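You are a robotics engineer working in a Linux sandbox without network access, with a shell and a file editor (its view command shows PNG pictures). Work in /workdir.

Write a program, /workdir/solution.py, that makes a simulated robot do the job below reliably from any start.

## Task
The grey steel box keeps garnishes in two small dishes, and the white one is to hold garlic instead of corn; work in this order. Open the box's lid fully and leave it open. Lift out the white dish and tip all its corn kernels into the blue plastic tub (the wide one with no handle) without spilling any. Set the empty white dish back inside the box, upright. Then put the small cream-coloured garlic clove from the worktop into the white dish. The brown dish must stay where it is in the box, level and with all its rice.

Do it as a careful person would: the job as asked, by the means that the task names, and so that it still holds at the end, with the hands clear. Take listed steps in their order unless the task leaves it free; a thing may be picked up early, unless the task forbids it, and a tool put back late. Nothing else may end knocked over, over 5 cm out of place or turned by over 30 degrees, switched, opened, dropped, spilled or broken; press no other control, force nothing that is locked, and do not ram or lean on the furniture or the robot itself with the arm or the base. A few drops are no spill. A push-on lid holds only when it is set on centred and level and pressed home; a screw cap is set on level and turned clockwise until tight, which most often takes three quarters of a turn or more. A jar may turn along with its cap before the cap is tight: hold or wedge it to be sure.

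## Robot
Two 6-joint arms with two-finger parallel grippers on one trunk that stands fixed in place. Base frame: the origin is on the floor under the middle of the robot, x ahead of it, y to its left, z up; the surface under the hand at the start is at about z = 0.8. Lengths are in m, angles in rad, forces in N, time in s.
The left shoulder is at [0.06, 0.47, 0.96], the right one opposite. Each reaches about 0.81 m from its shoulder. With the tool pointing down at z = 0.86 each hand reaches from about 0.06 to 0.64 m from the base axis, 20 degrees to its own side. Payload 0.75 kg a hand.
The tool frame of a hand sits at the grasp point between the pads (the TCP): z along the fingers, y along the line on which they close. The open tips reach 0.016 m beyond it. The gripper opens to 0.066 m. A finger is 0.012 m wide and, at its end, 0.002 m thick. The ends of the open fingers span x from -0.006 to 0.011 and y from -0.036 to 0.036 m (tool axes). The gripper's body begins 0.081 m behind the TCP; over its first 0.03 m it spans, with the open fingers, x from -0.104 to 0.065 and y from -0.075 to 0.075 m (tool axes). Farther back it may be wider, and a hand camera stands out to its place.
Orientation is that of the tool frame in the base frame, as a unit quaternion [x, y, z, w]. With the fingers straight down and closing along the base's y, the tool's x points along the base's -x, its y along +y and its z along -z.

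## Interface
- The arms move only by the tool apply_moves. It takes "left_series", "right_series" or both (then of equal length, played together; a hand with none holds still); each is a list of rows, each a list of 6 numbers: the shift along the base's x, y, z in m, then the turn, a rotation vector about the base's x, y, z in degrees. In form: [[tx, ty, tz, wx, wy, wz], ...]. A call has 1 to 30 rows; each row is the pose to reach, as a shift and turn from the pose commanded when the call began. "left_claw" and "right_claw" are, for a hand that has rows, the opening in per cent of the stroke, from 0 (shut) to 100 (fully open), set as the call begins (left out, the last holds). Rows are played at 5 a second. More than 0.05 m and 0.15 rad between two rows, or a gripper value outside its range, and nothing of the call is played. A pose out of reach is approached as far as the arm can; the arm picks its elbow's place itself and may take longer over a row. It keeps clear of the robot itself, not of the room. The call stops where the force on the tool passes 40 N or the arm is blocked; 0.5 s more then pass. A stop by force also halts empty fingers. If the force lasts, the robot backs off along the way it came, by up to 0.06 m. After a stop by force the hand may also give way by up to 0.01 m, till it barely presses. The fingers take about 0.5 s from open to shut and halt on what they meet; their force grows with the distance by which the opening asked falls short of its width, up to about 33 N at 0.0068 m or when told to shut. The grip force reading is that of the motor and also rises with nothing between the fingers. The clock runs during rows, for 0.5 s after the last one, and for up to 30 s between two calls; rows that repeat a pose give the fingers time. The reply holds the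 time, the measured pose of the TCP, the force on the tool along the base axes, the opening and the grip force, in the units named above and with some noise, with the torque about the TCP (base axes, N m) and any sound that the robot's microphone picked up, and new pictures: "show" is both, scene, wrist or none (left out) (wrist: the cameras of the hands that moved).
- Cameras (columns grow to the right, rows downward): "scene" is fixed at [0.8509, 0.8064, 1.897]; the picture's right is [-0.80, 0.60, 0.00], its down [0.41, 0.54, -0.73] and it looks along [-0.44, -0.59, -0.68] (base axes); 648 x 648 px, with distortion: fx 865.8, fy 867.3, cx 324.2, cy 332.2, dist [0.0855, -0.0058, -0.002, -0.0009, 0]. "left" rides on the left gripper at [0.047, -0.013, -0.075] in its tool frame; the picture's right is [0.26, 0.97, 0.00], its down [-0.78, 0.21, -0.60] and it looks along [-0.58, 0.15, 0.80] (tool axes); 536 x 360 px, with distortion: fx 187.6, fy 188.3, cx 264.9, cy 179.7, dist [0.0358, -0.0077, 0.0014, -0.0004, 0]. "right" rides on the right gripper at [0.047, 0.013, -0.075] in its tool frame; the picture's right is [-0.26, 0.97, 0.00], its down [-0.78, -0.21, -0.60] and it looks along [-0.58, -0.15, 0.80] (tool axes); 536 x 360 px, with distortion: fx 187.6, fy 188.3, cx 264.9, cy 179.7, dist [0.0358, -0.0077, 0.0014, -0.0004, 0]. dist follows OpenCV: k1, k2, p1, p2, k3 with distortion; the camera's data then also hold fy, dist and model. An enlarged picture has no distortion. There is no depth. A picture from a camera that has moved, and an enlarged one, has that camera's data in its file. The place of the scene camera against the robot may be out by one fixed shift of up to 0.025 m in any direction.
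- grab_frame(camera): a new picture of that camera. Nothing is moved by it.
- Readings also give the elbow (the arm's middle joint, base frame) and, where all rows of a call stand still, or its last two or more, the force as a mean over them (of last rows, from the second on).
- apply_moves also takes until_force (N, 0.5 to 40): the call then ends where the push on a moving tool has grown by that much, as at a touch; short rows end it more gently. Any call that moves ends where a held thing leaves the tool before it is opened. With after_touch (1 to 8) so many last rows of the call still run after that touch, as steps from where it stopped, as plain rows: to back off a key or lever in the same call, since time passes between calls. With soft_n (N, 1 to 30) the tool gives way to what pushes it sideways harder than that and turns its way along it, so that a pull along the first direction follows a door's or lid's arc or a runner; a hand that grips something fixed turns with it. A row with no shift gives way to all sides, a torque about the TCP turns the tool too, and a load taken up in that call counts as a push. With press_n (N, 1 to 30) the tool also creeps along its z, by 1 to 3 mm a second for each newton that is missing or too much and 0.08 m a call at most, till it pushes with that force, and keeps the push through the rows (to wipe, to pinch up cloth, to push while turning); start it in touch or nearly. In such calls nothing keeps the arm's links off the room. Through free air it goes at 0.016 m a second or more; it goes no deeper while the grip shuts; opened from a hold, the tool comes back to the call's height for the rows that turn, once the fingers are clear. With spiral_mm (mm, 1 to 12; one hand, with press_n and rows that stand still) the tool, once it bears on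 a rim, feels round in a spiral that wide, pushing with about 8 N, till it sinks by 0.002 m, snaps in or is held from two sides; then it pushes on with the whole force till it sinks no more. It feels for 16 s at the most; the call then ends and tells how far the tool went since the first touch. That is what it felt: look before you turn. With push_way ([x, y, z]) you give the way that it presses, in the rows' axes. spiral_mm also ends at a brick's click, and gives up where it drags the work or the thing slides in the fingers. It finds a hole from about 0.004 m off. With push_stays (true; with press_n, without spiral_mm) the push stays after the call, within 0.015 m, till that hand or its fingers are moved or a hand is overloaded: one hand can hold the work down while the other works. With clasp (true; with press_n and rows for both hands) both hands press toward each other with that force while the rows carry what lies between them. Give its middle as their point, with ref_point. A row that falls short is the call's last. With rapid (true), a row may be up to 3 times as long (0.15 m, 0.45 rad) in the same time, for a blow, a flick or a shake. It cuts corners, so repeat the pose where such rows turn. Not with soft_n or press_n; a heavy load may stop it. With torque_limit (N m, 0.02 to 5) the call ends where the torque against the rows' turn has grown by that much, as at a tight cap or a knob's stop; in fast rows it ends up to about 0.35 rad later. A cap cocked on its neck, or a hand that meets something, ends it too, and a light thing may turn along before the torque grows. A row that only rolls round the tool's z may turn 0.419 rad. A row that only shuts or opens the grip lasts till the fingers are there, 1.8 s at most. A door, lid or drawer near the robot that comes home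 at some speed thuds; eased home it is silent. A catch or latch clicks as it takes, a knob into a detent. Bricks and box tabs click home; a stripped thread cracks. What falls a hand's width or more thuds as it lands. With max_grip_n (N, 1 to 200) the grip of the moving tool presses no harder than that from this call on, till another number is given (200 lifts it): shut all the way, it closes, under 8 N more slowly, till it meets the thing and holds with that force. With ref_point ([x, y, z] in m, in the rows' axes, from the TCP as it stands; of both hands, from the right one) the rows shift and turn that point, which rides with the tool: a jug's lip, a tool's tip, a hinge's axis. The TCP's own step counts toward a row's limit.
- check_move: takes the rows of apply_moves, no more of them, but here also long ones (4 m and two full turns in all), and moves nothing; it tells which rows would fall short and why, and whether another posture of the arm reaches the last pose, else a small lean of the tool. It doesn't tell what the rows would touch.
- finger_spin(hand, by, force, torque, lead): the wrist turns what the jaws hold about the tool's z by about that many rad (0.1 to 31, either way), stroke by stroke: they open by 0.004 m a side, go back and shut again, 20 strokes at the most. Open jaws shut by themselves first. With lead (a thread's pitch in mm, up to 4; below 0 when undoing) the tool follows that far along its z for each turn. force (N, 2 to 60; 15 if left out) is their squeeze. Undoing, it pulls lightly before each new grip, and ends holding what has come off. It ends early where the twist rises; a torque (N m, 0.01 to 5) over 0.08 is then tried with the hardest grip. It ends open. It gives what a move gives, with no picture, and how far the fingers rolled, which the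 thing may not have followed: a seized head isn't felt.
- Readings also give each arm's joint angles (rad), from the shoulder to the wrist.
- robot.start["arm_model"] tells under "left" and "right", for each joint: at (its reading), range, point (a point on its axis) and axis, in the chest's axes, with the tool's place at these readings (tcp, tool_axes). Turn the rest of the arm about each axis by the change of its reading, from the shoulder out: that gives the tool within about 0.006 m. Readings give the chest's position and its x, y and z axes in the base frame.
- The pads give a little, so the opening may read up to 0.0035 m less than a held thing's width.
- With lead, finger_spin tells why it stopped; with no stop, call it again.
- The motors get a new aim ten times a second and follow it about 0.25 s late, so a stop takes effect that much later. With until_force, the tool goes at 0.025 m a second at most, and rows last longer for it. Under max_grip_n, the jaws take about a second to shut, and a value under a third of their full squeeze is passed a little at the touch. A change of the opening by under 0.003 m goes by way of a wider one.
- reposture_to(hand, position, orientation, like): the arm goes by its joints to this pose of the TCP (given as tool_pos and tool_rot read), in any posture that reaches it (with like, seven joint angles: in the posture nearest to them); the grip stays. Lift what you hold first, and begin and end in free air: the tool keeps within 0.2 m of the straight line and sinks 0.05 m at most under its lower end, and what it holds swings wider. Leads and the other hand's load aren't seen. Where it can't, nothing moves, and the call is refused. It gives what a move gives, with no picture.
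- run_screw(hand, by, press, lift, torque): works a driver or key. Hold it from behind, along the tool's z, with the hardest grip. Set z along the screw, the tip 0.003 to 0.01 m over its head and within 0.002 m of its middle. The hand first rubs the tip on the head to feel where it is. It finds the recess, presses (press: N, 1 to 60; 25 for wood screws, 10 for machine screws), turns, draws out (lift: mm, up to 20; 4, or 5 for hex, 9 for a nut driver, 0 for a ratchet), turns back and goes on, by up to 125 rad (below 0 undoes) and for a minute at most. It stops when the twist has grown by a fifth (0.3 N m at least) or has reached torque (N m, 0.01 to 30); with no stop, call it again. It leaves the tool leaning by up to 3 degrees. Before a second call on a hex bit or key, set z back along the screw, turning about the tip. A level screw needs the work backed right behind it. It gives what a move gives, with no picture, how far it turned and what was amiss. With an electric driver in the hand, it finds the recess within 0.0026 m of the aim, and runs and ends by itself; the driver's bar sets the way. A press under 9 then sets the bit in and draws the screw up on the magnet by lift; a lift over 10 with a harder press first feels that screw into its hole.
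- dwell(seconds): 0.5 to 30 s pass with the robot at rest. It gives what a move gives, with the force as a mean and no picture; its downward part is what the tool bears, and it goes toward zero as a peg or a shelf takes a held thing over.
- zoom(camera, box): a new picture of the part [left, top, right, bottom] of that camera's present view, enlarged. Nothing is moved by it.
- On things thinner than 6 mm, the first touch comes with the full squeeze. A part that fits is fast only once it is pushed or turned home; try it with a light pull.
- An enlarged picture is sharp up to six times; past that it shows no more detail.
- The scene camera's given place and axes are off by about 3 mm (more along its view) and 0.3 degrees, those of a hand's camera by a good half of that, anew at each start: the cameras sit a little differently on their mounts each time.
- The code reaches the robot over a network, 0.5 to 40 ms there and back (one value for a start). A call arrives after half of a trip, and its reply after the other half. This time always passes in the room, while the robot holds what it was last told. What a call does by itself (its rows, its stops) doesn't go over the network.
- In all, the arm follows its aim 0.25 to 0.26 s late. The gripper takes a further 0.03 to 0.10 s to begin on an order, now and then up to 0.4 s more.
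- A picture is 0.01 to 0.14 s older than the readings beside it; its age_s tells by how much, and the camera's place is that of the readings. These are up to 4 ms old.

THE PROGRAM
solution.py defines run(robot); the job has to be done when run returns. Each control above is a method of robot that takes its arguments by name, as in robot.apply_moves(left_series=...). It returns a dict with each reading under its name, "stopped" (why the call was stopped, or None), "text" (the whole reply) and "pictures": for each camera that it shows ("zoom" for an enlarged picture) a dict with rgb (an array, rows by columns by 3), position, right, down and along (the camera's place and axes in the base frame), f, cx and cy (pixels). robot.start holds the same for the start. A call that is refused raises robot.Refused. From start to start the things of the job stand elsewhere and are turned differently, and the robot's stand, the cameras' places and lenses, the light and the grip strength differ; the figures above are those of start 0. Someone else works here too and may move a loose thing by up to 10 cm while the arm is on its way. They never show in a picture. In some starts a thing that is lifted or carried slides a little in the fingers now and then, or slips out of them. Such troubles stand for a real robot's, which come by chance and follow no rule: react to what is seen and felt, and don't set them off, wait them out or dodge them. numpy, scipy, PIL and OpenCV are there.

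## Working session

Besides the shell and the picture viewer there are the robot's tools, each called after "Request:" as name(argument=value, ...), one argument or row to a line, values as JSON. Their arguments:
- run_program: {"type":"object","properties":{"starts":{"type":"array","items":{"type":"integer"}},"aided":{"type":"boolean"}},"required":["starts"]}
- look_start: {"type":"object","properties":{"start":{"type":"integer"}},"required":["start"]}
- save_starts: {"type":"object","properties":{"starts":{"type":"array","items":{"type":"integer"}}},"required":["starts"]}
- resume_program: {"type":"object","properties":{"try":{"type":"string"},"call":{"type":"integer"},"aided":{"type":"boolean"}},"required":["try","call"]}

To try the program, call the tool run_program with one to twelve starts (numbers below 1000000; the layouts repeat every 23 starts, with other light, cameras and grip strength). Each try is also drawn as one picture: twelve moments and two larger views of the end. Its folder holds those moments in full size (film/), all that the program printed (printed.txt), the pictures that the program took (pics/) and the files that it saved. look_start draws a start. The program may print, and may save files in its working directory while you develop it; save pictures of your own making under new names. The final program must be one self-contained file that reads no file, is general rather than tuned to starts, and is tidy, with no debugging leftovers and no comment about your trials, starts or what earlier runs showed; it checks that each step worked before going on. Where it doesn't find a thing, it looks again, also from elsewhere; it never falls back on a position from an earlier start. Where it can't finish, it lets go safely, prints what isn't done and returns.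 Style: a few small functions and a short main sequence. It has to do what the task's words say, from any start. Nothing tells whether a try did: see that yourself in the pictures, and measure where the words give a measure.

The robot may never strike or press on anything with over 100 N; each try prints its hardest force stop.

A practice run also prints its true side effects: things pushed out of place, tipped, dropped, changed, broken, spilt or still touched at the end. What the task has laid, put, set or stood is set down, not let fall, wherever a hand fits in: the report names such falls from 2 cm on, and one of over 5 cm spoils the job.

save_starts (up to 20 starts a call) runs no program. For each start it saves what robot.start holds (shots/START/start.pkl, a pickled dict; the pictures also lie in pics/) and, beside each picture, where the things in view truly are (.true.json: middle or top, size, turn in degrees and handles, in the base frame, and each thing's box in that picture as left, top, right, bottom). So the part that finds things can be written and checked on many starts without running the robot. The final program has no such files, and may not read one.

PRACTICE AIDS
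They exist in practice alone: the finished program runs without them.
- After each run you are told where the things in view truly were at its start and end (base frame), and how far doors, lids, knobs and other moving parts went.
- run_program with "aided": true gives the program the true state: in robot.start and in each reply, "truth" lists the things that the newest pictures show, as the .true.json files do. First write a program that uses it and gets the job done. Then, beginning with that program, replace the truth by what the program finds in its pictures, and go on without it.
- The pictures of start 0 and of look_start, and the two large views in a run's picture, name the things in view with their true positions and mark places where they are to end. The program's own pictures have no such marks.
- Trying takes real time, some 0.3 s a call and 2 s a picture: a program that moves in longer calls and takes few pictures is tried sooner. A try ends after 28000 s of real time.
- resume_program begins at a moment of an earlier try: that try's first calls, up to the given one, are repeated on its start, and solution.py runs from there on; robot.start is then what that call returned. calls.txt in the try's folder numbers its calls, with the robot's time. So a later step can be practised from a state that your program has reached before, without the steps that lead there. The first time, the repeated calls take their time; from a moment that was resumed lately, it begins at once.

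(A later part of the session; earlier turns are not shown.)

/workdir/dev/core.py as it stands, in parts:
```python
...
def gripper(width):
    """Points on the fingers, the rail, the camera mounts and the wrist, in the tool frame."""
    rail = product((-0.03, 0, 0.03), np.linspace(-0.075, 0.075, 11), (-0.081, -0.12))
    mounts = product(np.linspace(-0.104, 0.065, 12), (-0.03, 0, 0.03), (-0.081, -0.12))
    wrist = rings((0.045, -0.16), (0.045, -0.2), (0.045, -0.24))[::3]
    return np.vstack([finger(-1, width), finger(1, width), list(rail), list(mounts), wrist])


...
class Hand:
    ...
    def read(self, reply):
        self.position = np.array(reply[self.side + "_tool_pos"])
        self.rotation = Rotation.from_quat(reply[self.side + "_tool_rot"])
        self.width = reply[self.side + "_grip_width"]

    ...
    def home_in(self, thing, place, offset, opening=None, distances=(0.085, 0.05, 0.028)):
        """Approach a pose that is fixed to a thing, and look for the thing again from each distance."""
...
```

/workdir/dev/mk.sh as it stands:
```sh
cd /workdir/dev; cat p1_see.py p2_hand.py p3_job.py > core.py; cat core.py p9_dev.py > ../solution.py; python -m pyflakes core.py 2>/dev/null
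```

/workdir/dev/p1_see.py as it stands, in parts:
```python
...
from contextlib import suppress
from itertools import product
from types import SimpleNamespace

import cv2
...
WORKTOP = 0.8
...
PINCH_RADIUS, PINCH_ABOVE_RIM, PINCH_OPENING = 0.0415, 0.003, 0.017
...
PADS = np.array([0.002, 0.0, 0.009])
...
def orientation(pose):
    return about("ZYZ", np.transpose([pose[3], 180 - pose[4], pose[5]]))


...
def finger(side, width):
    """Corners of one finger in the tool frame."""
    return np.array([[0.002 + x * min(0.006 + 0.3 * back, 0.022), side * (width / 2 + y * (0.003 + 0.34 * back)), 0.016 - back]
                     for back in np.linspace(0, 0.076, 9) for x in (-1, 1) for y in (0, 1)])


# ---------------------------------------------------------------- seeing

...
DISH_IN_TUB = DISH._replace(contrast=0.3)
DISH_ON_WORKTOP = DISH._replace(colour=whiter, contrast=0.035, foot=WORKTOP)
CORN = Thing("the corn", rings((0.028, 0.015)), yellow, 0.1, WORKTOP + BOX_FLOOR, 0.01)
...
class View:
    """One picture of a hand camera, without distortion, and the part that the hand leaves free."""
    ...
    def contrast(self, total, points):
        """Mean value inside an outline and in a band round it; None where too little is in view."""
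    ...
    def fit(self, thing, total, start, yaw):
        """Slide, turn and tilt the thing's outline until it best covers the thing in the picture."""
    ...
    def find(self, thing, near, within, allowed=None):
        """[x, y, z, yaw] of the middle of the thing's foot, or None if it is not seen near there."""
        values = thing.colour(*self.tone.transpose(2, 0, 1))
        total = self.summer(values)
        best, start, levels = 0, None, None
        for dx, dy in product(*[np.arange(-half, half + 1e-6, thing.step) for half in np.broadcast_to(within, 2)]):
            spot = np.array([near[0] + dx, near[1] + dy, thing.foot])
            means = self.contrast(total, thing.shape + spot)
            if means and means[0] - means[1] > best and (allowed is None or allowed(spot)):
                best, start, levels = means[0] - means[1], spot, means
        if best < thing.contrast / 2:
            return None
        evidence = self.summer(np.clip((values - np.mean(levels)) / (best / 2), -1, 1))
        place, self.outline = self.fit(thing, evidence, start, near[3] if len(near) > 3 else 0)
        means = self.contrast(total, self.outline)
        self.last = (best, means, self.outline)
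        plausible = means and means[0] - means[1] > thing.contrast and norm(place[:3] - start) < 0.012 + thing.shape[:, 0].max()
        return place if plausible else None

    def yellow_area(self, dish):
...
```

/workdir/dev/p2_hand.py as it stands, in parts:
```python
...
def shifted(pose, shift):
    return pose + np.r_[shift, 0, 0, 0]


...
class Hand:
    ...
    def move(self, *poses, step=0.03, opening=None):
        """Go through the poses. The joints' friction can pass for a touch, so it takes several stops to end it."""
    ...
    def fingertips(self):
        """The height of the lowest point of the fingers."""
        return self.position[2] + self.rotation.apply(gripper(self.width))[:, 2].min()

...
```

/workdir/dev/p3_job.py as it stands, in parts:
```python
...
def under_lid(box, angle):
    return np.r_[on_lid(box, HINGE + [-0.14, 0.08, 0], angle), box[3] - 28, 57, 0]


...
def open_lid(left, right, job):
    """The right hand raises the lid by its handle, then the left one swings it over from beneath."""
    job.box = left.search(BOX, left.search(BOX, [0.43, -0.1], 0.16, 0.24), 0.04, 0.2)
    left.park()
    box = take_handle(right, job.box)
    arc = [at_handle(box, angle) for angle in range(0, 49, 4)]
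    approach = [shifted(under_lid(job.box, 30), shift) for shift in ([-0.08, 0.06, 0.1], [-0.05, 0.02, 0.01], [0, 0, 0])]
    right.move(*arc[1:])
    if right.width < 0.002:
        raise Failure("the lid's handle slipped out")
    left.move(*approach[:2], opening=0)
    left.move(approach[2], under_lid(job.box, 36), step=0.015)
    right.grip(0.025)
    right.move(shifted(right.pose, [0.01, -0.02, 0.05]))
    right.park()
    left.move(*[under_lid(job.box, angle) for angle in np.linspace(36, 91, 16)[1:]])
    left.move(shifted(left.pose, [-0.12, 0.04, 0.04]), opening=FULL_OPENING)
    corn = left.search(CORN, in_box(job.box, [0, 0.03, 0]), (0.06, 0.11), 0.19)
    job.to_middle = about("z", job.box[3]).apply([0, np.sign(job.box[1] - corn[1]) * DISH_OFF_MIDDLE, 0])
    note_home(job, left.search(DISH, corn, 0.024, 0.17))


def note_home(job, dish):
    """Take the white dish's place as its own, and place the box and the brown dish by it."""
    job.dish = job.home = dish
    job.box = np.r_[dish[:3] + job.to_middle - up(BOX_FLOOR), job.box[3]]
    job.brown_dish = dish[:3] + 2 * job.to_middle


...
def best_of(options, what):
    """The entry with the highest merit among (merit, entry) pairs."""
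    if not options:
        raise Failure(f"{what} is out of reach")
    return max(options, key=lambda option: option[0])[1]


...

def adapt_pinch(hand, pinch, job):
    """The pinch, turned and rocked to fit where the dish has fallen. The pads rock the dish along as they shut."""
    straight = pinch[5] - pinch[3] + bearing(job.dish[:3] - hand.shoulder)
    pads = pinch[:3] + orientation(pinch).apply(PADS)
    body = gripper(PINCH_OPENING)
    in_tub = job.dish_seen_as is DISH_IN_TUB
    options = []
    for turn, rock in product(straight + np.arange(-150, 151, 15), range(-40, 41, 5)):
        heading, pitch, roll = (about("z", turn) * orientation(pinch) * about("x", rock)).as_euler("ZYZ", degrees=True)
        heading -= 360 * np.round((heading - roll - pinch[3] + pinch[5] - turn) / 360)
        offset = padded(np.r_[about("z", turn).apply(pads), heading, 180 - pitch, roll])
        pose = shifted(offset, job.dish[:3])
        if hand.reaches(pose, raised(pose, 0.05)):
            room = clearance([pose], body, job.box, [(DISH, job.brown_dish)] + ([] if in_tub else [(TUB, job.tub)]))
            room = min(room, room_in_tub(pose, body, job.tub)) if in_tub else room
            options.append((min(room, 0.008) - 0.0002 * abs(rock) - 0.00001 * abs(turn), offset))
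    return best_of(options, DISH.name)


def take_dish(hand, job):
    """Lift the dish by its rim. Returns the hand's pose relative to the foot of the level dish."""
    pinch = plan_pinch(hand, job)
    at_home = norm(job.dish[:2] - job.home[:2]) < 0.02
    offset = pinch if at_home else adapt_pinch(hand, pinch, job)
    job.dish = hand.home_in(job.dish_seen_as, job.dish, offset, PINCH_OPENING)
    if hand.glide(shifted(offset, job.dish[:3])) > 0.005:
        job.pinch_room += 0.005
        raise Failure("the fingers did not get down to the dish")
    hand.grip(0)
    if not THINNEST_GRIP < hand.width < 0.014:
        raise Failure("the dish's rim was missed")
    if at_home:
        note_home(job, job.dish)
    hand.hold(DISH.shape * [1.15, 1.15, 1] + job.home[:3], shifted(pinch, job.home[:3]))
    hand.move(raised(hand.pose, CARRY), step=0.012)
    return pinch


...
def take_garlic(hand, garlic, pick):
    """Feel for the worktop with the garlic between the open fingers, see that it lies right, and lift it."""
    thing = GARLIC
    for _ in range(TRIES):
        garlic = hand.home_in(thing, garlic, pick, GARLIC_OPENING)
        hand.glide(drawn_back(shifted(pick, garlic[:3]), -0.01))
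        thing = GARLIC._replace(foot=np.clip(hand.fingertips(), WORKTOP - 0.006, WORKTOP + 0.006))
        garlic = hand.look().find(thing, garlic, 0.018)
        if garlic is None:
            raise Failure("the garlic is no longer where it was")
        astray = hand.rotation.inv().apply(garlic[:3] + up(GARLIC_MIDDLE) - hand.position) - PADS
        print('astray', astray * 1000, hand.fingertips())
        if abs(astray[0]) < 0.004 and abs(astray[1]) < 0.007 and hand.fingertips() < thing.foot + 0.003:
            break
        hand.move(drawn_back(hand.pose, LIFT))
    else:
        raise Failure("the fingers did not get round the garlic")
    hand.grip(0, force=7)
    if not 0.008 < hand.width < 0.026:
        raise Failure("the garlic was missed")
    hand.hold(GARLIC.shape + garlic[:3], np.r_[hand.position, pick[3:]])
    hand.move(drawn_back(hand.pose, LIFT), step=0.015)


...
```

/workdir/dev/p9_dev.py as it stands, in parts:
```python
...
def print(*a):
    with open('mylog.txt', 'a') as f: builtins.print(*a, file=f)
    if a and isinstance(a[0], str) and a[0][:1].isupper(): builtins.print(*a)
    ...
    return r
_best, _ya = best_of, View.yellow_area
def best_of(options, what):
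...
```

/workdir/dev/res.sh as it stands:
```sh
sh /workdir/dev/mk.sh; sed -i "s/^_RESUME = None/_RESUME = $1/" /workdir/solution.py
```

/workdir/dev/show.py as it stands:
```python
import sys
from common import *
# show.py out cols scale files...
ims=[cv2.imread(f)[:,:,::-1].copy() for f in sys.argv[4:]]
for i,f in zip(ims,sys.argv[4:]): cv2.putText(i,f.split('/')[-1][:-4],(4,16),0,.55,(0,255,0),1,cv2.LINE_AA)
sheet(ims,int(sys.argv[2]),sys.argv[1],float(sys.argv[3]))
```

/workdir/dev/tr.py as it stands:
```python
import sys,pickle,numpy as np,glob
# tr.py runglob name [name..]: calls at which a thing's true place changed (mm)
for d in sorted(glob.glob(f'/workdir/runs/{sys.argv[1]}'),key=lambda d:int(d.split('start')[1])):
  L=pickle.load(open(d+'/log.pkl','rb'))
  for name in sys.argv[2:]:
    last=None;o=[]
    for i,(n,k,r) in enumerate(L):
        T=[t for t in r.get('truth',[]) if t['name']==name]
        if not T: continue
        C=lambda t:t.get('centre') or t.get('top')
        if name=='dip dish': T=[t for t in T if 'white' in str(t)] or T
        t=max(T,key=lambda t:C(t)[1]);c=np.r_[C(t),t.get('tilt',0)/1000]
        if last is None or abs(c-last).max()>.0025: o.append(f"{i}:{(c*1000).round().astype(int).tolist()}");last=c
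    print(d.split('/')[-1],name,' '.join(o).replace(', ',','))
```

```bash
cd /workdir; grep "see.*dish.*\[0.0\|best the w\|l grip 0 \|glide\|Trouble" runs/025_start103/mylog.txt | sed -e 's/  */ /g; s/\[ /[/g; s/ \]/]/g; s/the white dish//' | sed -n '5,46p' | grep -v "^best" | cut -c1-150; python dev/tr.py '025_start*' 'dip dish' | tr ' ' '\n' | grep -v ",-134," | head -24 | tr '\n' ' '; cd runs/025_start103; python /workdir/dev/show.py /tmp/a.png 3 0.8 v019.jpg v026.jpg v034.jpg
```

```text
25 l glide [0.3343 0.1372 0.878] err [-1.3 1.7 0.4] w 0.0166 [[-1,-2,0 1,1,0 1,2,0 -1,0,-1 -1,1,-1 -1,1,-1]]
 see 26 l  [0.3783 0.1115 0.7942 1.2388] vs truth [-5.7 4.5 -5.8] [0.06, 0.06, 0.0]
33 l glide [0.3366 0.1317 0.8542] err [-0.4 0.6 -0.5] w 0.0166 [[0,1,0 1,0,-1 1,-1,2 2,-1,2 2,-1,2 0,0,0 0,1,-1]]
 see 34 l  [0.3804 0.1102 0.7927 4.1689] vs truth [-3.6 3.2 -7.3] [0.06, 0.06, 0.0]
41 l glide [0.3411 0.1235 0.8257] err [1.2 -2.3 0.5] w 0.0166 [[-3,3,-1 0,0,-1 0,0,0 0,0,0 0,-1,2 1,-2,2 1,-2,0]]
42 l grip 0 w 0.0003 moved [-0.6 1. -3.1]
Trouble: the dish's rim was missed
 see 55 l  [0.3983 0.1069 0.8004 -0.789] vs truth [-6.7 2.9 0.4] [0.06, 0.07, 0.01]
 see 58 l  [0.3989 0.1094 0.796 -1.1048] vs truth [-6.1 5.4 -4.] [0.06, 0.07, 0.0]
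64 l glide [0.3546 0.1336 0.8773] err [-1.8 1.7 0.1] w 0.017 [[1,0,0 2,1,1 1,1,-1 -1,0,-1 -2,0,-2 -2,1,-1]]
 see 65 l  [0.4 0.1086 0.7931 -0.0068] vs truth [-5. 4.6 -6.9] [0.06, 0.06, 0.0]
71 l glide [0.3578 0.1275 0.8532] err [-0.4 0.3 -0.2] w 0.017 [[0,-1,0 1,-1,0 2,-1,1 2,-1,1 0,0,0 0,0,-1]]
 see 72 l  [0.4015 0.1074 0.7924 0.6038] vs truth [-3.5 3.4 -7.6] [0.06, 0.06, 0.0]
79 l glide [0.3618 0.1195 0.8254] err [3.3 -4.4 7.1] w 0.0167 [[-3,3,-2 0,0,-1 0,1,0 0,0,0 1,-2,3 2,-3,4 -2,3,-7]]
Trouble: the fingers did not get down to the dish
 see 92 l  [0.4179 0.0974 0.7996 -0.9595] vs truth [-9.1 0.4 -0.4] [0.04, 0.07, 0.01]
 see 95 l  [0.4219 0.1019 0.7968 -3.3727] vs truth [-5.1 4.9 -3.2] [0.06, 0.07, 0.0]
102 l glide [0.3754 0.1118 0.8787] err [-1.2 0.9 -2.3] w 0.0166 [[-3,-3,1 0,1,-1 1,0,-1 1,1,0 0,-1,0 -1,1,0 -1,1,-2]]
 see 103 l  [0.4223 0.1006 0.796 -3.5108] vs truth [-4.7 3.6 -4.] [0.06, 0.06, 0.0]
109 l glide [0.3781 0.1065 0.8564] err [0.3 0.3 -1.8] w 0.0166 [[-2,2,-3 0,0,0 0,0,1 1,-1,2 2,-2,1 0,0,-2]]
 see 110 l  [0.4239 0.1001 0.795 -1.4502] vs truth [-3.1 3.1 -5.] [0.06, 0.06, 0.0]
118 l glide [0.3824 0.101 0.828] err [4. -5.3 5.4] w 0.0169 [[-2,2,1 -2,2,-1 0,0,0 0,0,0 1,-1,2 2,-1,3 3,-3,3 -5,3,-9]]
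Trouble: the fingers did not get down to the dish
 see 130 l  [0.4276 0.0948 0.7983 0.4229] vs truth [-6.4 0.8 -1.7] [0.04, 0.07, 0.01]
 see 133 l  [0.4292 0.0981 0.7962 0.2312] vs truth [-4.8 4.1 -3.8] [0.06, 0.07, 0.0]
140 l glide [0.3827 0.1076 0.8781] err [0.2 0.5 0.2] w 0.0172 [[-1,-1,-1 0,0,1 0,0,-1 0,0,1 1,1,0 1,1,0 0,1,0]]
 see 141 l  [0.4302 0.0969 0.7955 2.06] vs truth [-3.8 2.9 -4.5] [0.06, 0.06, 0.0]
146 l glide [0.3858 0.1024 0.8559] err [1. -1.2 1.2] w 0.0172 [[-1,2,-1 -1,2,-2 0,0,0 0,-1,1 1,-1,1]]
 see 147 l  [0.432 0.0963 0.7949 8.5363] vs truth [-2. 2.3 -5.1] [0.06, 0.06, 0.0]
153 l glide [0.3905 0.0967 0.8279] err [-0.7 1.1 -0.1] w 0.0172 [[-1,-1,1 0,-1,0 0,-1,0 0,0,0 0,0,2 -1,1,-2]]
154 l grip 0 w 0.0104 moved [0.2 -0.4 -0.1]
167 l glide [0.3843 -0.0121 0.8363] err [-2.2 0.6 -0.2] w 0.0082 [[0,0,0 -1,0,0 -1,0,0 0,0,0 0,0,0 0,0,-1 0,0,1 1,-1,3 0,-1,0 -2,1,-2 -2,1,0]]
189 l glide [0.3191 0.0871 0.866] err [0.3 0.6 0.6] w 0.0397 [[-1,-1,0 0,0,0 0,0,0 0,0,0 1,0,-1 1,1,0 0,1,1]]
195 l glide [0.3188 0.0865 0.844] err [-0.5 -0.4 0.5] w 0.0397 [[0,0,-1 0,0,1 0,-1,-1 0,0,0 0,0,0]]
202 l glide [0.3189 0.0861 0.8061] err [-0. 0.1 12.6] w 0.0402 [[-1,0,0 -1,-1,-1 0,0,0 0,0,4 0,0,4 0,0,-9]]
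204 l grip 0 w 0.0184 moved [0. 0.3 -0.3]
025_start103 dip dish 0:[385,316,924,22] 1:[389,124,929,21] 2:[384,107,815,0] 35:[385,107,817,5] 36:[390,101,822,19] 37:[391,101,824,27] 38:[390,101,826,35] 39:[390,98,826,36] 40:[388,98,832,48] 41:[387,99,834,52] 42:[405,104,815,0] 73:[407,103,818,8] 74:[411,99,822,21] 75:[411,98,824,27] 76:[411,98,825,34] 78:[414,95,825,34] 79:[416,94,825,31] 80:[421,92,824,29] 81:[427,97,815,0] 112:[430,95,821,18] 113:[432,94,823,26] 
```

View /tmp/a.png

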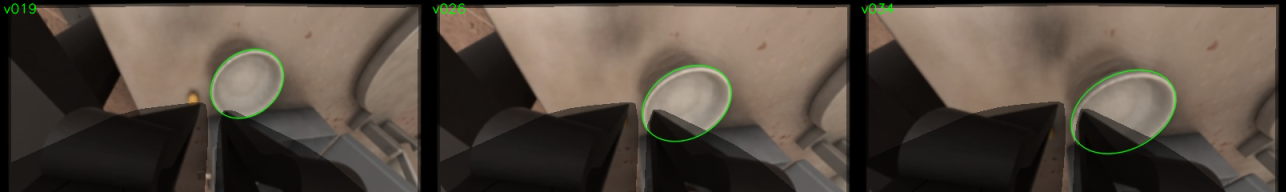

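```bash
cd /workdir/dev; python - <<'E'
p=open('p1_see.py').read()
p=p.replace("contrast=0.035, foot=WORKTOP)","contrast=0.035, foot=WORKTOP, height_slack=0.002)")
open('p1_see.py','w').write(p)
p=open('p3_job.py').read()
p=p.replace("def adapt_pinch(hand, pinch, job):","def adapt_pinch(hand, pinch, opening, job):").replace('''    pads = pinch[:3] + orientation(pinch).apply(PADS)
    body = gripper(PINCH_OPENING)''','''    pads = pinch[:3] + orientation(pinch).apply(PADS)
    body = gripper(opening)''')
p=p.replace('''    offset = pinch if at_home else adapt_pinch(hand, pinch, job)
    job.dish = hand.home_in(job.dish_seen_as, job.dish, offset, PINCH_OPENING)''','''    opening = 2 * PINCH_OPENING if job.dish_seen_as is DISH_ON_WORKTOP else PINCH_OPENING
    offset = pinch if at_home else adapt_pinch(hand, pinch, opening, job)
    job.dish = hand.home_in(job.dish_seen_as, job.dish, offset, opening)''')
open('p3_job.py','w').write(p)
E
sh res.sh "[0.4254,-0.0179,0.8063,0,[0.0,-0.19,0,0,0,0]]"; cd ..;  grep -n "see.*white dish" runs/016_start109/mylog.txt | sed -n 5p | cut -c1-80; grep -n "t1[01]. to" runs/016_start109/mylog.txt | cut -c1-90
```

```text
38:  see 52 l the white dish [ 0.4309 -0.0129  0.8015  2.0984] vs truth [ 1.9  7
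47:65 l t100 to [0.3558 0.2831 0.9749] [ 72. -33.  38.] err [-0.8  2.6  5.3] F [ 2. -1.  3
49:67 l t102 to [0.3598 0.2957 0.9712] [ 72. -66.  38.] err [-0.7  2.3  5.5] F [ 3. -1.  3
50:68 l t104 to [0.375  0.3431 0.9539] [  72. -110.   38.] err [-4.4  0.1  5.3] F [-10.  -
51:69 l t106 to [0.375  0.3431 0.9539] [  72. -110.   38.] err [-2.5  1.5  4.2] F [-6. -1.
52:70 l t110 to [0.3589 0.2929 0.9555] [72. -3. 38.] err [-4.   4.3  0.5] F [-6.  4. -7.] 
53:72 l t115 to [ 0.3908 -0.0013  0.9161] [-68.  12.  38.] err [-0.4  4.2  1.4] F [ 3. -4.
```

Request:
resume_program(
  try="016_start103",
  call=71,
  aided=true,
)

```text
start 103: the program ran to its end; ended at 261 s after 120 calls; force stops 0; side effects: none; picture: runs/026_start103/film.png
truly, at the start (base frame, m): cash box lid middle [0.429, -0.07, 0.873], turned to -0.0 degrees (shut 0.0, open 100.0); plastic tub middle [0.398, 0.319, 0.845], turned 39.0 degrees; garlic clove middle [0.32, 0.084, 0.807], turned -147.0 degrees; cash box hook middle [0.331, -0.081, 0.834], turned to 80.0 degrees (shut 0.0, open 80.0); cash box middle [0.43, -0.07, 0.832], turned -90.0 degrees; press lever middle [0.65, -0.05, 0.997], turned to 115.0 degrees (shut -14.0, open 115.0)
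truly, at the end (base frame, m): cash box lid middle [0.543, -0.073, 0.953], turned to 100.0 degrees (shut 0.0, open 100.0); dip dish middle [0.423, -0.015, 0.819], turned -131.0 degrees; plastic tub middle [0.398, 0.319, 0.845], turned 39.0 degrees; cash box top [0.429, -0.074, 0.804], turned -90.0 degrees; garlic clove middle [0.425, -0.023, 0.819], turned -169.0 degrees; dip dish middle [0.43, -0.134, 0.819], turned -90.0 degrees; plastic cup middle [0.57, -0.4, 0.854], turned -90.0 degrees; kitchen scale tare button middle [0.544, 0.415, 0.819], slid to -0.0 (shut 0.0, open 0.002); press plate middle [0.647, 0.265, 0.933], turned to 105.0 degrees (shut 0.0, open 105.0); cash box hook middle [0.33, -0.085, 0.834], turned to 80.0 degrees (shut 0.0, open 80.0); enamel mug middle [0.57, -0.54, 0.84], turned -70.0 degrees; cash box middle [0.429, -0.074, 0.832], turned -90.0 degrees; kitchen scale middle [0.63, 0.47, 0.809], turned -90.0 degrees
truly, parts that move: cash box lid turns from 0 (shut) to 100 (open) degrees: -0 at the start, -0 to 100 on the way, 100 at the end; cash box hook turns from 0 (shut) to 80 (open) degrees: 80 at the start, 80 to 80 on the way, 80 at the end; press lever turns from -14 (shut) to 115 (open) degrees: 115 at the start, 115 to 115 on the way, 115 at the end; kitchen scale tare button slides from 0 (shut) to 2 (open) mm: -0 at the start, -0 to -0 on the way, -0 at the end; press plate turns from 0 (shut) to 105 (open) degrees: 105 at the start, 105 to 105 on the way, 105 at the end
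```

```bash
cd /workdir; grep "see.*dish\|l grip 0 " runs/026_start103/mylog.txt | sed -e 's/  */ /g; s/\[ /[/g; s/ \]/]/g' | sed -n 3,8p | cut -c1-140
```

```text
 see 16 l the white dish [0.3754 0.1121 0.8005 -2.194] vs truth [-8.6 5.1 0.5] [0.05, 0.07, 0.01]
 see 19 l the white dish [0.3778 0.111 0.7984 -3.0708] vs truth [-6.2 4. -1.6] [0.06, 0.07, 0.0]
 see 26 l the white dish [0.3788 0.1117 0.797 -3.5968] vs truth [-5.2 4.7 -3.] [0.06, 0.07, 0.0]
 see 33 l the white dish [0.3806 0.1115 0.7965 -1.7321] vs truth [-3.4 4.5 -3.5] [0.06, 0.06, 0.0]
40 l grip 0 w 0.0084 moved [0. -1.5 0.7]
 see 60 l the white dish [0.4164 -0.0144 0.8044 -2.3193] vs truth [-6.6 1.6 0.4] [0.53, -0.12, -0.81]
```

```bash
cd /workdir; grep -n "see.*white dish" runs/016_start104/mylog.txt | sed -n 5p | cut -c1-80; grep  "l t1[01]. to\|l t9. to" runs/016_start104/mylog.txt | cut -c1-70; sh dev/res.sh "[0.4309,-0.0129,0.8015,0]"
```

```text
38:  see 54 l the white dish [ 0.4338 -0.1193  0.811  -3.584 ] vs truth [-0.2 -2
62 l t92 to [ 0.394  -0.1186  0.9809] [-73.  30.  25.] err [-10.1  16.
63 l t95 to [0.3735 0.1504 0.9694] [-128.   15.   25.] err [ -0.5  -1.
65 l t97 to [0.3467 0.1976 0.9543] [-128.   15.   25.] err [ -2.1  -1.
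67 l t100 to [0.3549 0.2083 0.9699] [-128.  -15.   25.] err [ -2.9   2
69 l t102 to [0.3499 0.2019 0.9645] [-128.  -48.   25.] err [-1.7  2.3
70 l t105 to [0.3236 0.1677 0.9498] [-128.  -92.   25.] err [-0.4  3.1
71 l t107 to [0.3236 0.1677 0.9498] [-128.  -92.   25.] err [-0.3  1.8
72 l t110 to [0.3467 0.1976 0.9543] [-128.   15.   25.] err [-1.   0.6
73 l t115 to [ 0.3927 -0.1144  0.9238] [-73.  30.  25.] err [-0.7  1.8
```

Request:
resume_program(
  try="016_start109",
  call=69,
  aided=true,
)

```text
start 109: the program ran to its end; ended at 295 s after 157 calls; force stops 0; side effects: spilled 1 ml, and the words allow no drop; picture: runs/027_start109/film.png
truly, at the start (base frame, m): cash box lid middle [0.429, -0.07, 0.873], turned to -0.0 degrees (shut 0.0, open 100.0); plastic tub middle [0.331, 0.301, 0.845], turned -51.0 degrees; garlic clove middle [0.328, 0.102, 0.807], turned 99.0 degrees; cash box hook middle [0.331, -0.081, 0.834], turned to 80.0 degrees (shut 0.0, open 80.0); cash box middle [0.43, -0.07, 0.832], turned -90.0 degrees; press lever middle [0.65, -0.05, 0.997], turned to 115.0 degrees (shut -14.0, open 115.0)
truly, at the end (base frame, m): cash box lid middle [0.543, -0.074, 0.953], turned to 100.0 degrees (shut 0.0, open 100.0); dip dish middle [0.427, -0.019, 0.819], turned -88.0 degrees; plastic tub middle [0.357, 0.304, 0.845], turned -44.0 degrees; cash box top [0.43, -0.075, 0.804], turned -89.0 degrees; garlic clove middle [0.424, -0.03, 0.818], turned 80.0 degrees; dip dish middle [0.43, -0.135, 0.819], turned -89.0 degrees; plastic cup middle [0.57, -0.4, 0.854], turned -90.0 degrees; press plate middle [0.647, 0.265, 0.933], turned to 105.0 degrees (shut 0.0, open 105.0); cash box hook middle [0.33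, -0.086, 0.834], turned to 80.0 degrees (shut 0.0, open 80.0); enamel mug middle [0.57, -0.54, 0.84], turned -70.0 degrees; cash box middle [0.43, -0.075, 0.832], turned -89.0 degrees
truly, parts that move: cash box lid turns from 0 (shut) to 100 (open) degrees: -0 at the start, -0 to 100 on the way, 100 at the end; cash box hook turns from 0 (shut) to 80 (open) degrees: 80 at the start, 80 to 80 on the way, 80 at the end; press lever turns from -14 (shut) to 115 (open) degrees: 115 at the start, 115 to 115 on the way, 115 at the end; press plate turns from 0 (shut) to 105 (open) degrees: 105 at the start, 105 to 105 on the way, 105 at the end; kitchen scale tare button slides from 0 (shut) to 2 (open) mm: -0 at the start, -0 to -0 on the way, -0 at the end
Trouble: what the left hand held slipped out
```

Request:
resume_program(
  try="016_start109",
  call=60,
  aided=true,
)

```text
start 109: the program ran to its end; ended at 257 s after 134 calls; force stops 0; side effects: none; picture: runs/028_start109/film.png
truly, at the start (base frame, m): cash box lid middle [0.429, -0.07, 0.873], turned to -0.0 degrees (shut 0.0, open 100.0); plastic tub middle [0.331, 0.301, 0.845], turned -51.0 degrees; garlic clove middle [0.328, 0.102, 0.807], turned 99.0 degrees; cash box hook middle [0.331, -0.081, 0.834], turned to 80.0 degrees (shut 0.0, open 80.0); cash box middle [0.43, -0.07, 0.832], turned -90.0 degrees; press lever middle [0.65, -0.05, 0.997], turned to 115.0 degrees (shut -14.0, open 115.0)
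truly, at the end (base frame, m): cash box lid middle [0.542, -0.073, 0.953], turned to 100.0 degrees (shut 0.0, open 100.0); dip dish middle [0.416, -0.009, 0.819], turned -90.0 degrees; plastic tub middle [0.331, 0.301, 0.845], turned -51.0 degrees; cash box top [0.429, -0.075, 0.804], turned -89.0 degrees; garlic clove middle [0.418, -0.019, 0.818], turned 74.0 degrees; dip dish middle [0.43, -0.135, 0.819], turned -89.0 degrees; plastic cup middle [0.57, -0.4, 0.854], turned -90.0 degrees; kitchen scale tare button middle [0.544, 0.415, 0.819], slid to -0.0 (shut 0.0, open 0.002); cash box hook middle [0.33, -0.086, 0.834], turned to 80.0 degrees (shut 0.0, open 80.0); enamel mug middle [0.57, -0.54, 0.84], turned -70.0 degrees; press plate middle [0.647, 0.265, 0.933], turned to 105.0 degrees (shut 0.0, open 105.0); cash box middle [0.429, -0.075, 0.832], turned -89.0 degrees
truly, parts that move: cash box lid turns from 0 (shut) to 100 (open) degrees: -0 at the start, -0 to 100 on the way, 100 at the end; cash box hook turns from 0 (shut) to 80 (open) degrees: 80 at the start, 80 to 80 on the way, 80 at the end; press lever turns from -14 (shut) to 115 (open) degrees: 115 at the start, 115 to 115 on the way, 115 at the end; press plate turns from 0 (shut) to 105 (open) degrees: 105 at the start, 105 to 105 on the way, 105 at the end; kitchen scale tare button slides from 0 (shut) to 2 (open) mm: -0 at the start, -0 to -0 on the way, -0 at the end
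```

```bash
cd /workdir; grep "see.*dish\|best the w\|l grip 0 \|yellow\|Trouble\|stop" runs/027_start109/mylog.txt | sed -e 's/  */ /g; s/\[ /[/g; s/ \]/]/g; s/the white dish//' | head -26 | cut -c1-120; python dev/tr.py '027_start*' 'plastic tub' 'dip dish' | tr ' ' '\n' | grep -v ",-135," | head -32 | tr '\n' ' '; cd runs/027_start109; python /workdir/dev/show.py /tmp/a.png 3 0.8 $(ls v*.jpg | sed -n '1p;3p;5,11p')
```

```text
 see 11 l  None vs truth None None
 see 13 l  [0.3481 0.3209 0.803 -0.6824] vs truth [0.1 7.9 -3.] [0.7, -0.21, -0.99]
yellow 0
best  7.0 [-0.04 0.011 0.033 -67.473 15. 38.527]
best  -8.1 [0.028 -0.025 0.033 -7.246 19.342 -52.314]
 see 16 l  [0.3533 0.3202 0.8008 -1.2457] vs truth [5.3 7.2 -5.2] [0.72, -0.23, -0.99]
 see 23 l  [0.3543 0.3196 0.802 -1.8733] vs truth [6.3 6.6 -4.] [0.58, -0.37, -0.99]
 see 30 l  [0.3536 0.3202 0.8015 2.6277] vs truth [5.6 7.2 -4.5] [0.5, -0.43, -0.99]
39 l grip 0 w 0.007 moved [1.8 -0.2 1.3]
40 l t159 to [0.3857 0.2923 0.9671] [-7. 19. -52.] err [-1.4 1.3 -108.4] F [2. -1. 7.] w 0.0001 stopped in row 5 (left h
Trouble: what the left hand held slipped out
 see 49 l  None vs truth None None
 see 51 l  [0.3662 0.3206 0.8004 -1.6943] vs truth [7.2 5.6 0.4] [0.55, -0.3, -0.99]
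yellow 0
best  7.0 [-0.04 0.011 0.033 -67.473 15. 38.527]
best  -6.6 [-0.007 -0.038 0.033 -54.521 15.675 -41.458]
 see 54 l  [0.3695 0.316 0.7999 -0.6992] vs truth [10.5 1. -0.1] [0.6, -0.3, -0.99]
 see 62 l  [0.3675 0.3166 0.8014 -2.3182] vs truth [8.5 1.6 1.4] [0.49, -0.43, -0.99]
 see 68 l  [0.3672 0.3168 0.8019 -2.3095] vs truth [7.2 1.8 1.9] [0.35, -0.54, -0.99]
75 l grip 0 w 0.0099 moved [1.9 -1.2 1.5]
 see 93 l  [0.4289 -0.0127 0.801 -2.0622] vs truth [2.9 5.3 -3.] [0.52, -0.24, -0.91]
yellow 0
 see 96 l  [0.429 -0.0126 0.8008 -1.9544] vs truth [3. 5.4 -3.2] [0.56, -0.2, -0.89]
127 l grip 0 w 0.0148 moved [2.6 2.9 -0.2]
 see 130 l  [0.4279 -0.013 0.7984 -3.4731] vs truth [1.9 5. -5.6] [0.54, -0.15, -0.9]
 see 139 l  [0.4281 -0.0136 0.8012 -0.0886] vs truth [2.1 4.4 -2.8] [0.58, -0.34, -0.97]
027_start109 plastic tub 0:[331,301,845,0] 1:[355,314,845,0] 36:[359,312,842,1] 39:[363,309,844,0] 71:[360,306,847,2] 73:[357,304,845,0] 027_start109 dip dish 9:[348,313,822,1] 13:[348,313,822,1] 37:[352,312,820,3] 39:[358,311,819,1] 40:[358,315,821,6] 51:[359,315,821,6] 71:[358,312,823,6] 73:[355,310,821,6] 75:[362,310,820,4] 76:[366,302,917,27] 77:[428,-15,891,6] 78:[425,-18,878,6] 79:[425,-17,866,6] 80:[426,-18,853,6] 81:[426,-18,842,6] 82:[426,-18,832,6] 83:[426,-18,826,6] 84:[427,-17,821,6] 86:[427,-18,820,3] 89:[426,-18,819,0] 
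```

View /tmp/a.png

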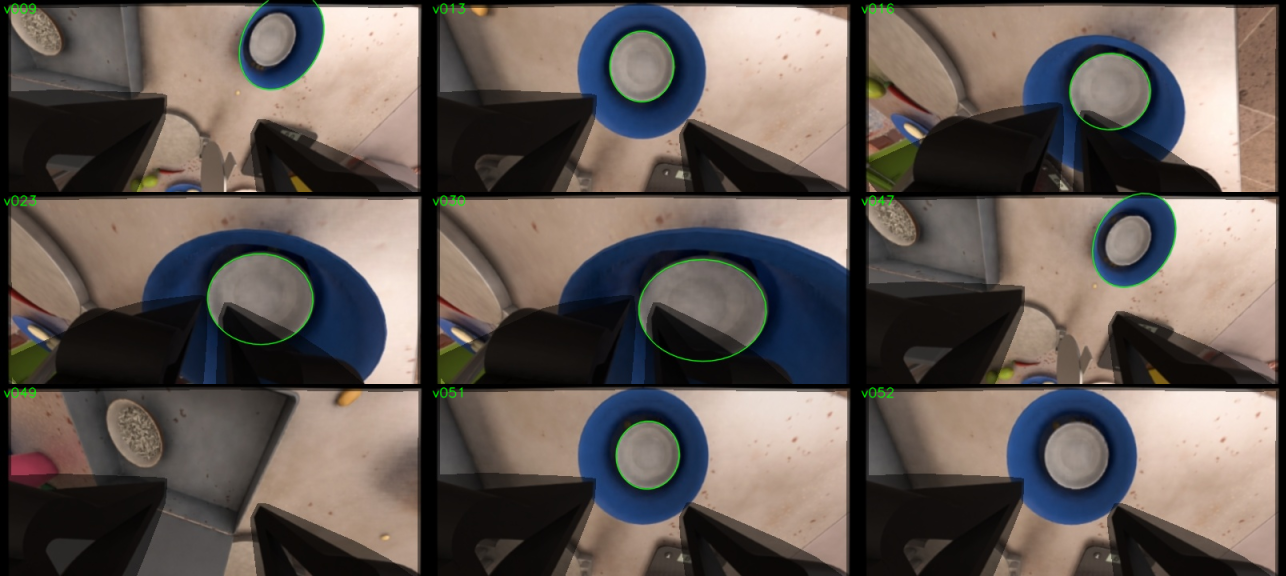

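```bash
cd /workdir/dev; python - <<'E'
p=open('p1_see.py').read()
p=p.replace('''        place, self.outline = self.fit(thing, evidence, start, near[3] if len(near) > 3 else 0)
        means = self.contrast(total, self.outline)
        self.last = (best, means, self.outline)
        plausible = means and means[0] - means[1] > thing.contrast and norm(place[:3] - start) < 0.012 + thing.shape[:, 0].max()
        return place if plausible else None
''','''        place, points = self.fit(thing, evidence, start, near[3] if len(near) > 3 else 0)
        means = self.contrast(total, points)
        stands_out = means and means[0] - means[1] > thing.contrast
        return place if stands_out and norm(place[:3] - start) < 0.012 + thing.shape[:, 0].max() else None
''')
open('p1_see.py','w').write(p)
p=open('p3_job.py').read()
p=p.replace("        print('astray', astray * 1000, hand.fingertips())\n","")
open('p3_job.py','w').write(p)
p=open('p9_dev.py').read()
p=p.replace("_best, _ya =",'''_fit, _con = View.fit, View.contrast
def _ft(v, *a):
    r = _fit(v, *a); v.pts = r[1]; return r
def _c(v, total, points):
    m = _con(v, total, points)
    if points is getattr(v, 'pts', None): v.last = (0, m, points)
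    return m
View.fit, View.contrast = _ft, _c
_best, _ya =''')
open('p9_dev.py','w').write(p)
E
sh mk.sh; awk 'length>120{print FILENAME": "FNR": "length}' p1_see.py p2_hand.py p3_job.py; sed -n '/^def plan_pinch/,$p' p3_job.py | sed -n '/^def take_dish/,$p'
```

```text
p1_see.py: 73: 127
p3_job.py: 37: 121
p3_job.py: 218: 121
p3_job.py: 231: 123
def take_dish(hand, job):
    """Lift the dish by its rim. Returns the hand's pose relative to the foot of the level dish."""
    pinch = plan_pinch(hand, job)
    at_home = norm(job.dish[:2] - job.home[:2]) < 0.02
    opening = 2 * PINCH_OPENING if job.dish_seen_as is DISH_ON_WORKTOP else PINCH_OPENING
    offset = pinch if at_home else adapt_pinch(hand, pinch, opening, job)
    job.dish = hand.home_in(job.dish_seen_as, job.dish, offset, opening)
    if hand.glide(shifted(offset, job.dish[:3])) > 0.005:
        job.pinch_room += 0.005
        raise Failure("the fingers did not get down to the dish")
    hand.grip(0)
    if not THINNEST_GRIP < hand.width < 0.014:
        raise Failure("the dish's rim was missed")
    if at_home:
        note_home(job, job.dish)
    hand.hold(DISH.shape * [1.15, 1.15, 1] + job.home[:3], shifted(pinch, job.home[:3]))
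    hand.move(raised(hand.pose, CARRY), step=0.012)
    return pinch


def pouring_poses(pinch, tub, heading):
    """Poses that tip the held dish about its far lip over the middle of the tub."""
    lip = orientation(pinch).inv().apply(DISH_RADIUS * direction(pinch[3]) + up(DISH_HEIGHT) - pinch[:3])
    poses = []
    for tip, ahead, height in POUR:
        pose = np.r_[tub[:3] + ahead * direction(heading) + up(TUB_HEIGHT + height), heading, pinch[4] - tip, pinch[5]]
        poses.append(shifted(pose, -orientation(pose).apply(lip)))
    return poses


def plan_pour(hand, pinch, job):
    """The direction in which the dish is tipped with the most room."""
    straight = pinch[5] + bearing(job.tub[:3] - hand.shoulder)
    body = gripper(0.004)
    options = []
    for heading in straight + np.arange(-160, 161, 5):
        poses = pouring_poses(pinch, job.tub, heading)
        if hand.reaches(*poses):
            way = path([hand.pose, poses[0]], 0.02)[::2]
            room = min(clearance(path(poses, 0.03), body, job.box, [(TUB, job.tub)]),
                       clearance(way, np.vstack([body, hand.load]), job.box, [(TUB, job.tub)]))
            options.append((min(room, 0.025) - 0.00005 * abs(heading - hand.pose[3]), heading))
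    return best_of(options, TUB.name)


def tub_stays(hand, job):
    """Look at the tub again, and tell whether it still stands where it did."""
    seen = hand.look().find(TUB, job.tub, 0.12)
    if seen is None:
        raise Failure("the tub is no longer where it was")
    moved, job.tub = norm(seen[:2] - job.tub[:2]), seen
    return moved < 0.02


def pour(hand, pinch, job):
    for _ in range(4):
        heading = plan_pour(hand, pinch, job)
        hand.move(pouring_poses(pinch, job.tub, heading)[0], step=0.02)
        if tub_stays(hand, job):
            break
    else:
        raise Failure("the tub does not stand still")
    *tipping, tipped = pouring_poses(pinch, job.tub, heading)
    hand.move(*tipping, step=0.02)
    hand.move(*[tipped + [0, 0, 0, 0, swing, 0] for swing in (0, 6, 0, 6, 0, 0, 0)], step=0.005)
    hand.move(*tipping[::-1])


def find_dish(hand, job):
    """Find the white dish in the box or, should it have fallen, in the tub or on the worktop."""
    def in_the_open(spot):
        return np.any(np.abs(spot[:2] - job.box[:2]) > BOX_HALF + 0.03) and norm(spot[:2] - job.tub[:2]) > 0.08

    places = [(DISH, job.home, 0.048, None), (DISH_IN_TUB, job.tub, 0.012, None),
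              (DISH_ON_WORKTOP, (job.home + job.tub) / 2 - [0.04, 0, 0, 0], (0.132, 0.18), in_the_open)]
    for views, (thing, near, within, allowed) in product((1, 5), places):
        with suppress(Failure):
            job.dish, job.dish_seen_as = hand.search(thing, near, within, 0.15, views, allowed), thing
            return
    raise Failure("the white dish was not found")


def holds_corn(hand, job):
    """Find the white dish, see that it stands upright, and tell whether there is corn in it."""
    find_dish(hand, job)
    if job.dish[2] < DISH.foot - 0.016:
        raise Failure("the white dish lies upside down")
    return hand.look().yellow_area(job.dish) > 15e-6


def empty_dish(left, right, job):
    job.tub = left.search(TUB, [0.4, 0.22], 0.2, 0.22)
    full = holds_corn(left, job)
    pinch = take_dish(left, job)
    if full:
        pour(left, pinch, job)
    left.set_down()
    if holds_corn(left, job) or job.dish_seen_as is not DISH:
        raise Failure("the white dish is not back in the box and empty")


# ---------------------------------------------------------------- the garlic

def reach_options(hand, point, opening, box, vessels):
    """Poses with the fingers' pads at a point, as (merit, pose): roomy, upright and with level fingertips."""
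    toward = bearing(point - hand.shoulder)
    body = gripper(opening)
    options = []
    for lean, veer, spin in product((0, 10, 20, 30, 40), range(-60, 90, 30), range(-120, 150, 30)):
        pose = padded(np.r_[point, toward + veer, lean, veer + spin])
        if (lean or not veer) and hand.reaches(pose, raised(pose, 0.05)):
            slant = abs(orientation(pose).apply([0, 1, 0])[2])
            room = clearance([pose], body, box, vessels)
            stretch = max(norm(hand.span(pose)) - 0.55, 0)
            options.append((min(room, 0.016) - 0.0002 * lean - 0.03 * slant - 0.3 * stretch - 0.00001 * abs(spin), pose))
    return options


def plan_garlic(hands, garlic, job):
    """The hand that best takes the garlic and brings it into the dish, and its two poses relative to them."""
    vessels = [(TUB, job.tub), (DISH, job.brown_dish), (DISH, job.dish)]
    options = []
    for hand in hands:
        picks = reach_options(hand, garlic[:3] + up(GARLIC_MIDDLE), GARLIC_OPENING, job.box, vessels)
        drops = reach_options(hand, job.dish[:3] + up(DISH_BOTTOM + GARLIC_MIDDLE), 0.026, job.box, vessels[:2])
        if picks and drops:
            pick, drop = (max(found, key=lambda option: option[0]) for found in (picks, drops))
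            options.append((2 * pick[0] + drop[0], (hand, shifted(pick[1], -garlic[:3]), shifted(drop[1], -job.dish[:3]))))
    return best_of(options, GARLIC.name)


def take_garlic(hand, garlic, pick):
    """Feel for the worktop with the garlic between the open fingers, see that it lies right, and lift it."""
    thing = GARLIC
    for _ in range(TRIES):
        garlic = hand.home_in(thing, garlic, pick, GARLIC_OPENING)
        hand.glide(drawn_back(shifted(pick, garlic[:3]), -0.01))
        thing = GARLIC._replace(foot=np.clip(hand.fingertips(), WORKTOP - 0.006, WORKTOP + 0.006))
        garlic = hand.look().find(thing, garlic, 0.018)
        if garlic is None:
            raise Failure("the garlic is no longer where it was")
        astray = hand.rotation.inv().apply(garlic[:3] + up(GARLIC_MIDDLE) - hand.position) - PADS
        if abs(astray[0]) < 0.004 and abs(astray[1]) < 0.007 and hand.fingertips() < thing.foot + 0.003:
            break
        hand.move(drawn_back(hand.pose, LIFT))
    else:
        raise Failure("the fingers did not get round the garlic")
    hand.grip(0, force=7)
    if not 0.008 < hand.width < 0.026:
        raise Failure("the garlic was missed")
    hand.hold(GARLIC.shape + garlic[:3], np.r_[hand.position, pick[3:]])
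    hand.move(drawn_back(hand.pose, LIFT), step=0.015)


def garlic_in_dish(hand, job):
    job.dish = hand.search(DISH, job.dish, 0.036, 0.15)
    return hand.look().find(GARLIC._replace(foot=job.dish[2] + DISH_BOTTOM), job.dish, 0.024) is not None


def add_garlic(left, right, job):
    def in_the_open(spot):
        return all(norm(spot[:2] - place[:2]) > radius
                   for place, radius in ((job.tub, 0.055), (job.dish, 0.04), (job.brown_dish, 0.045)))

    if garlic_in_dish(left, job):
        return
    garlic = left.search(GARLIC, [0.34, 0.05], (0.13, 0.33), 0.25, allowed=in_the_open)
    hand, pick, drop = plan_garlic((left, right), garlic, job)
    if hand is right:
        left.park()
    garlic = hand.search(GARLIC, garlic, 0.03, 0.15, allowed=in_the_open)
    take_garlic(hand, garlic, pick)
    job.dish = hand.home_in(DISH, job.dish, drop, distances=(0.085, 0.042))
    for _ in range(2):
        if hand.glide(shifted(drop, job.dish[:3])) < 0.01:
            break
    hand.release()
    if not garlic_in_dish(hand, job):
        raise Failure("the garlic is not in the white dish")


# ---------------------------------------------------------------- the job

def withdraw(*hands):
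    for hand in hands:
        with suppress(Failure):
            if hand.load is not None:
                hand.set_down()
        with suppress(Failure):
            if hand.width < 0.05:
                hand.grip(max(hand.width + 0.012, 0.02))
            hand.load = None
            hand.park()


def run(robot):
    hands = Hand(robot, "left"), Hand(robot, "right")
    job = SimpleNamespace(pinch_room=0.011)
    steps = [(open_lid, "open the lid"), (empty_dish, "empty the white dish into the tub"),
             (add_garlic, "put the garlic into the white dish")]
    withdraw(*hands)
    for number, (step, _) in enumerate(steps):
        for _ in range(TRIES):
            try:
                step(*hands, job)
                break
            except Failure as failure:
                print(f"Trouble: {failure}")
                withdraw(*hands)
        else:
            print("Not done:", "; ".join(name for _, name in steps[number:]))
            return
    withdraw(*hands)
```

```bash
cd /workdir/dev; python - <<'E'
p=open('p1_see.py').read()
old=p[p.index("    return np.array([[0.002 + x"):p.index("# ---------------------------------------------------------------- seeing")]
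p=p.replace(old,'''    return np.array([[0.002 + x * min(0.006 + 0.3 * back, 0.022), side * (width / 2 + y * (0.003 + 0.34 * back)),
                      0.016 - back] for back in np.linspace(0, 0.076, 9) for x in (-1, 1) for y in (0, 1)])


''')
open('p1_see.py','w').write(p)
p=open('p3_job.py').read()
p=p.replace('''    approach = [shifted(under_lid(job.box, 30), shift) for shift in ([-0.08, 0.06, 0.1], [-0.05, 0.02, 0.01], [0, 0, 0])]
''','''    entry = under_lid(job.box, 30)
''').replace("left.move(*approach[:2], opening=0)","left.move(shifted(entry, [-0.08, 0.06, 0.1]), shifted(entry, [-0.05, 0.02, 0.01]), opening=0)").replace("left.move(approach[2], under_lid","left.move(entry, under_lid")
p=p.replace('''            options.append((min(room, 0.016) - 0.0002 * lean - 0.03 * slant - 0.3 * stretch - 0.00001 * abs(spin), pose))''','''            merit = min(room, 0.016) - 0.0002 * lean - 0.03 * slant - 0.3 * stretch - 0.00001 * abs(spin)
            options.append((merit, pose))''')
p=p.replace('''            pick, drop = (max(found, key=lambda option: option[0]) for found in (picks, drops))
            options.append((2 * pick[0] + drop[0], (hand, shifted(pick[1], -garlic[:3]), shifted(drop[1], -job.dish[:3]))))''','''            (pick_merit, pick), (drop_merit, drop) = (max(found, key=itemgetter(0)) for found in (picks, drops))
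            plan = hand, shifted(pick, -garlic[:3]), shifted(drop, -job.dish[:3])
            options.append((2 * pick_merit + drop_merit, plan))''')
p=p.replace("max(options, key=lambda option: option[0])[1]","max(options, key=itemgetter(0))[1]")
p=p.replace('''        poses.append(shifted(pose, -orientation(pose).apply(lip)))''','''        poses.append(shifted(pose, -orientation(pose).apply(lip)))''')
open('p3_job.py','w').write(p)
p=open('p1_see.py').read()
p=p.replace("from itertools import product\n","from itertools import product\nfrom operator import itemgetter\n")
open('p1_see.py','w').write(p)
E
sh mk.sh; awk 'length>120{print FILENAME": "FNR": "length}' p1_see.py p2_hand.py p3_job.py
```

```text
(no output)
```

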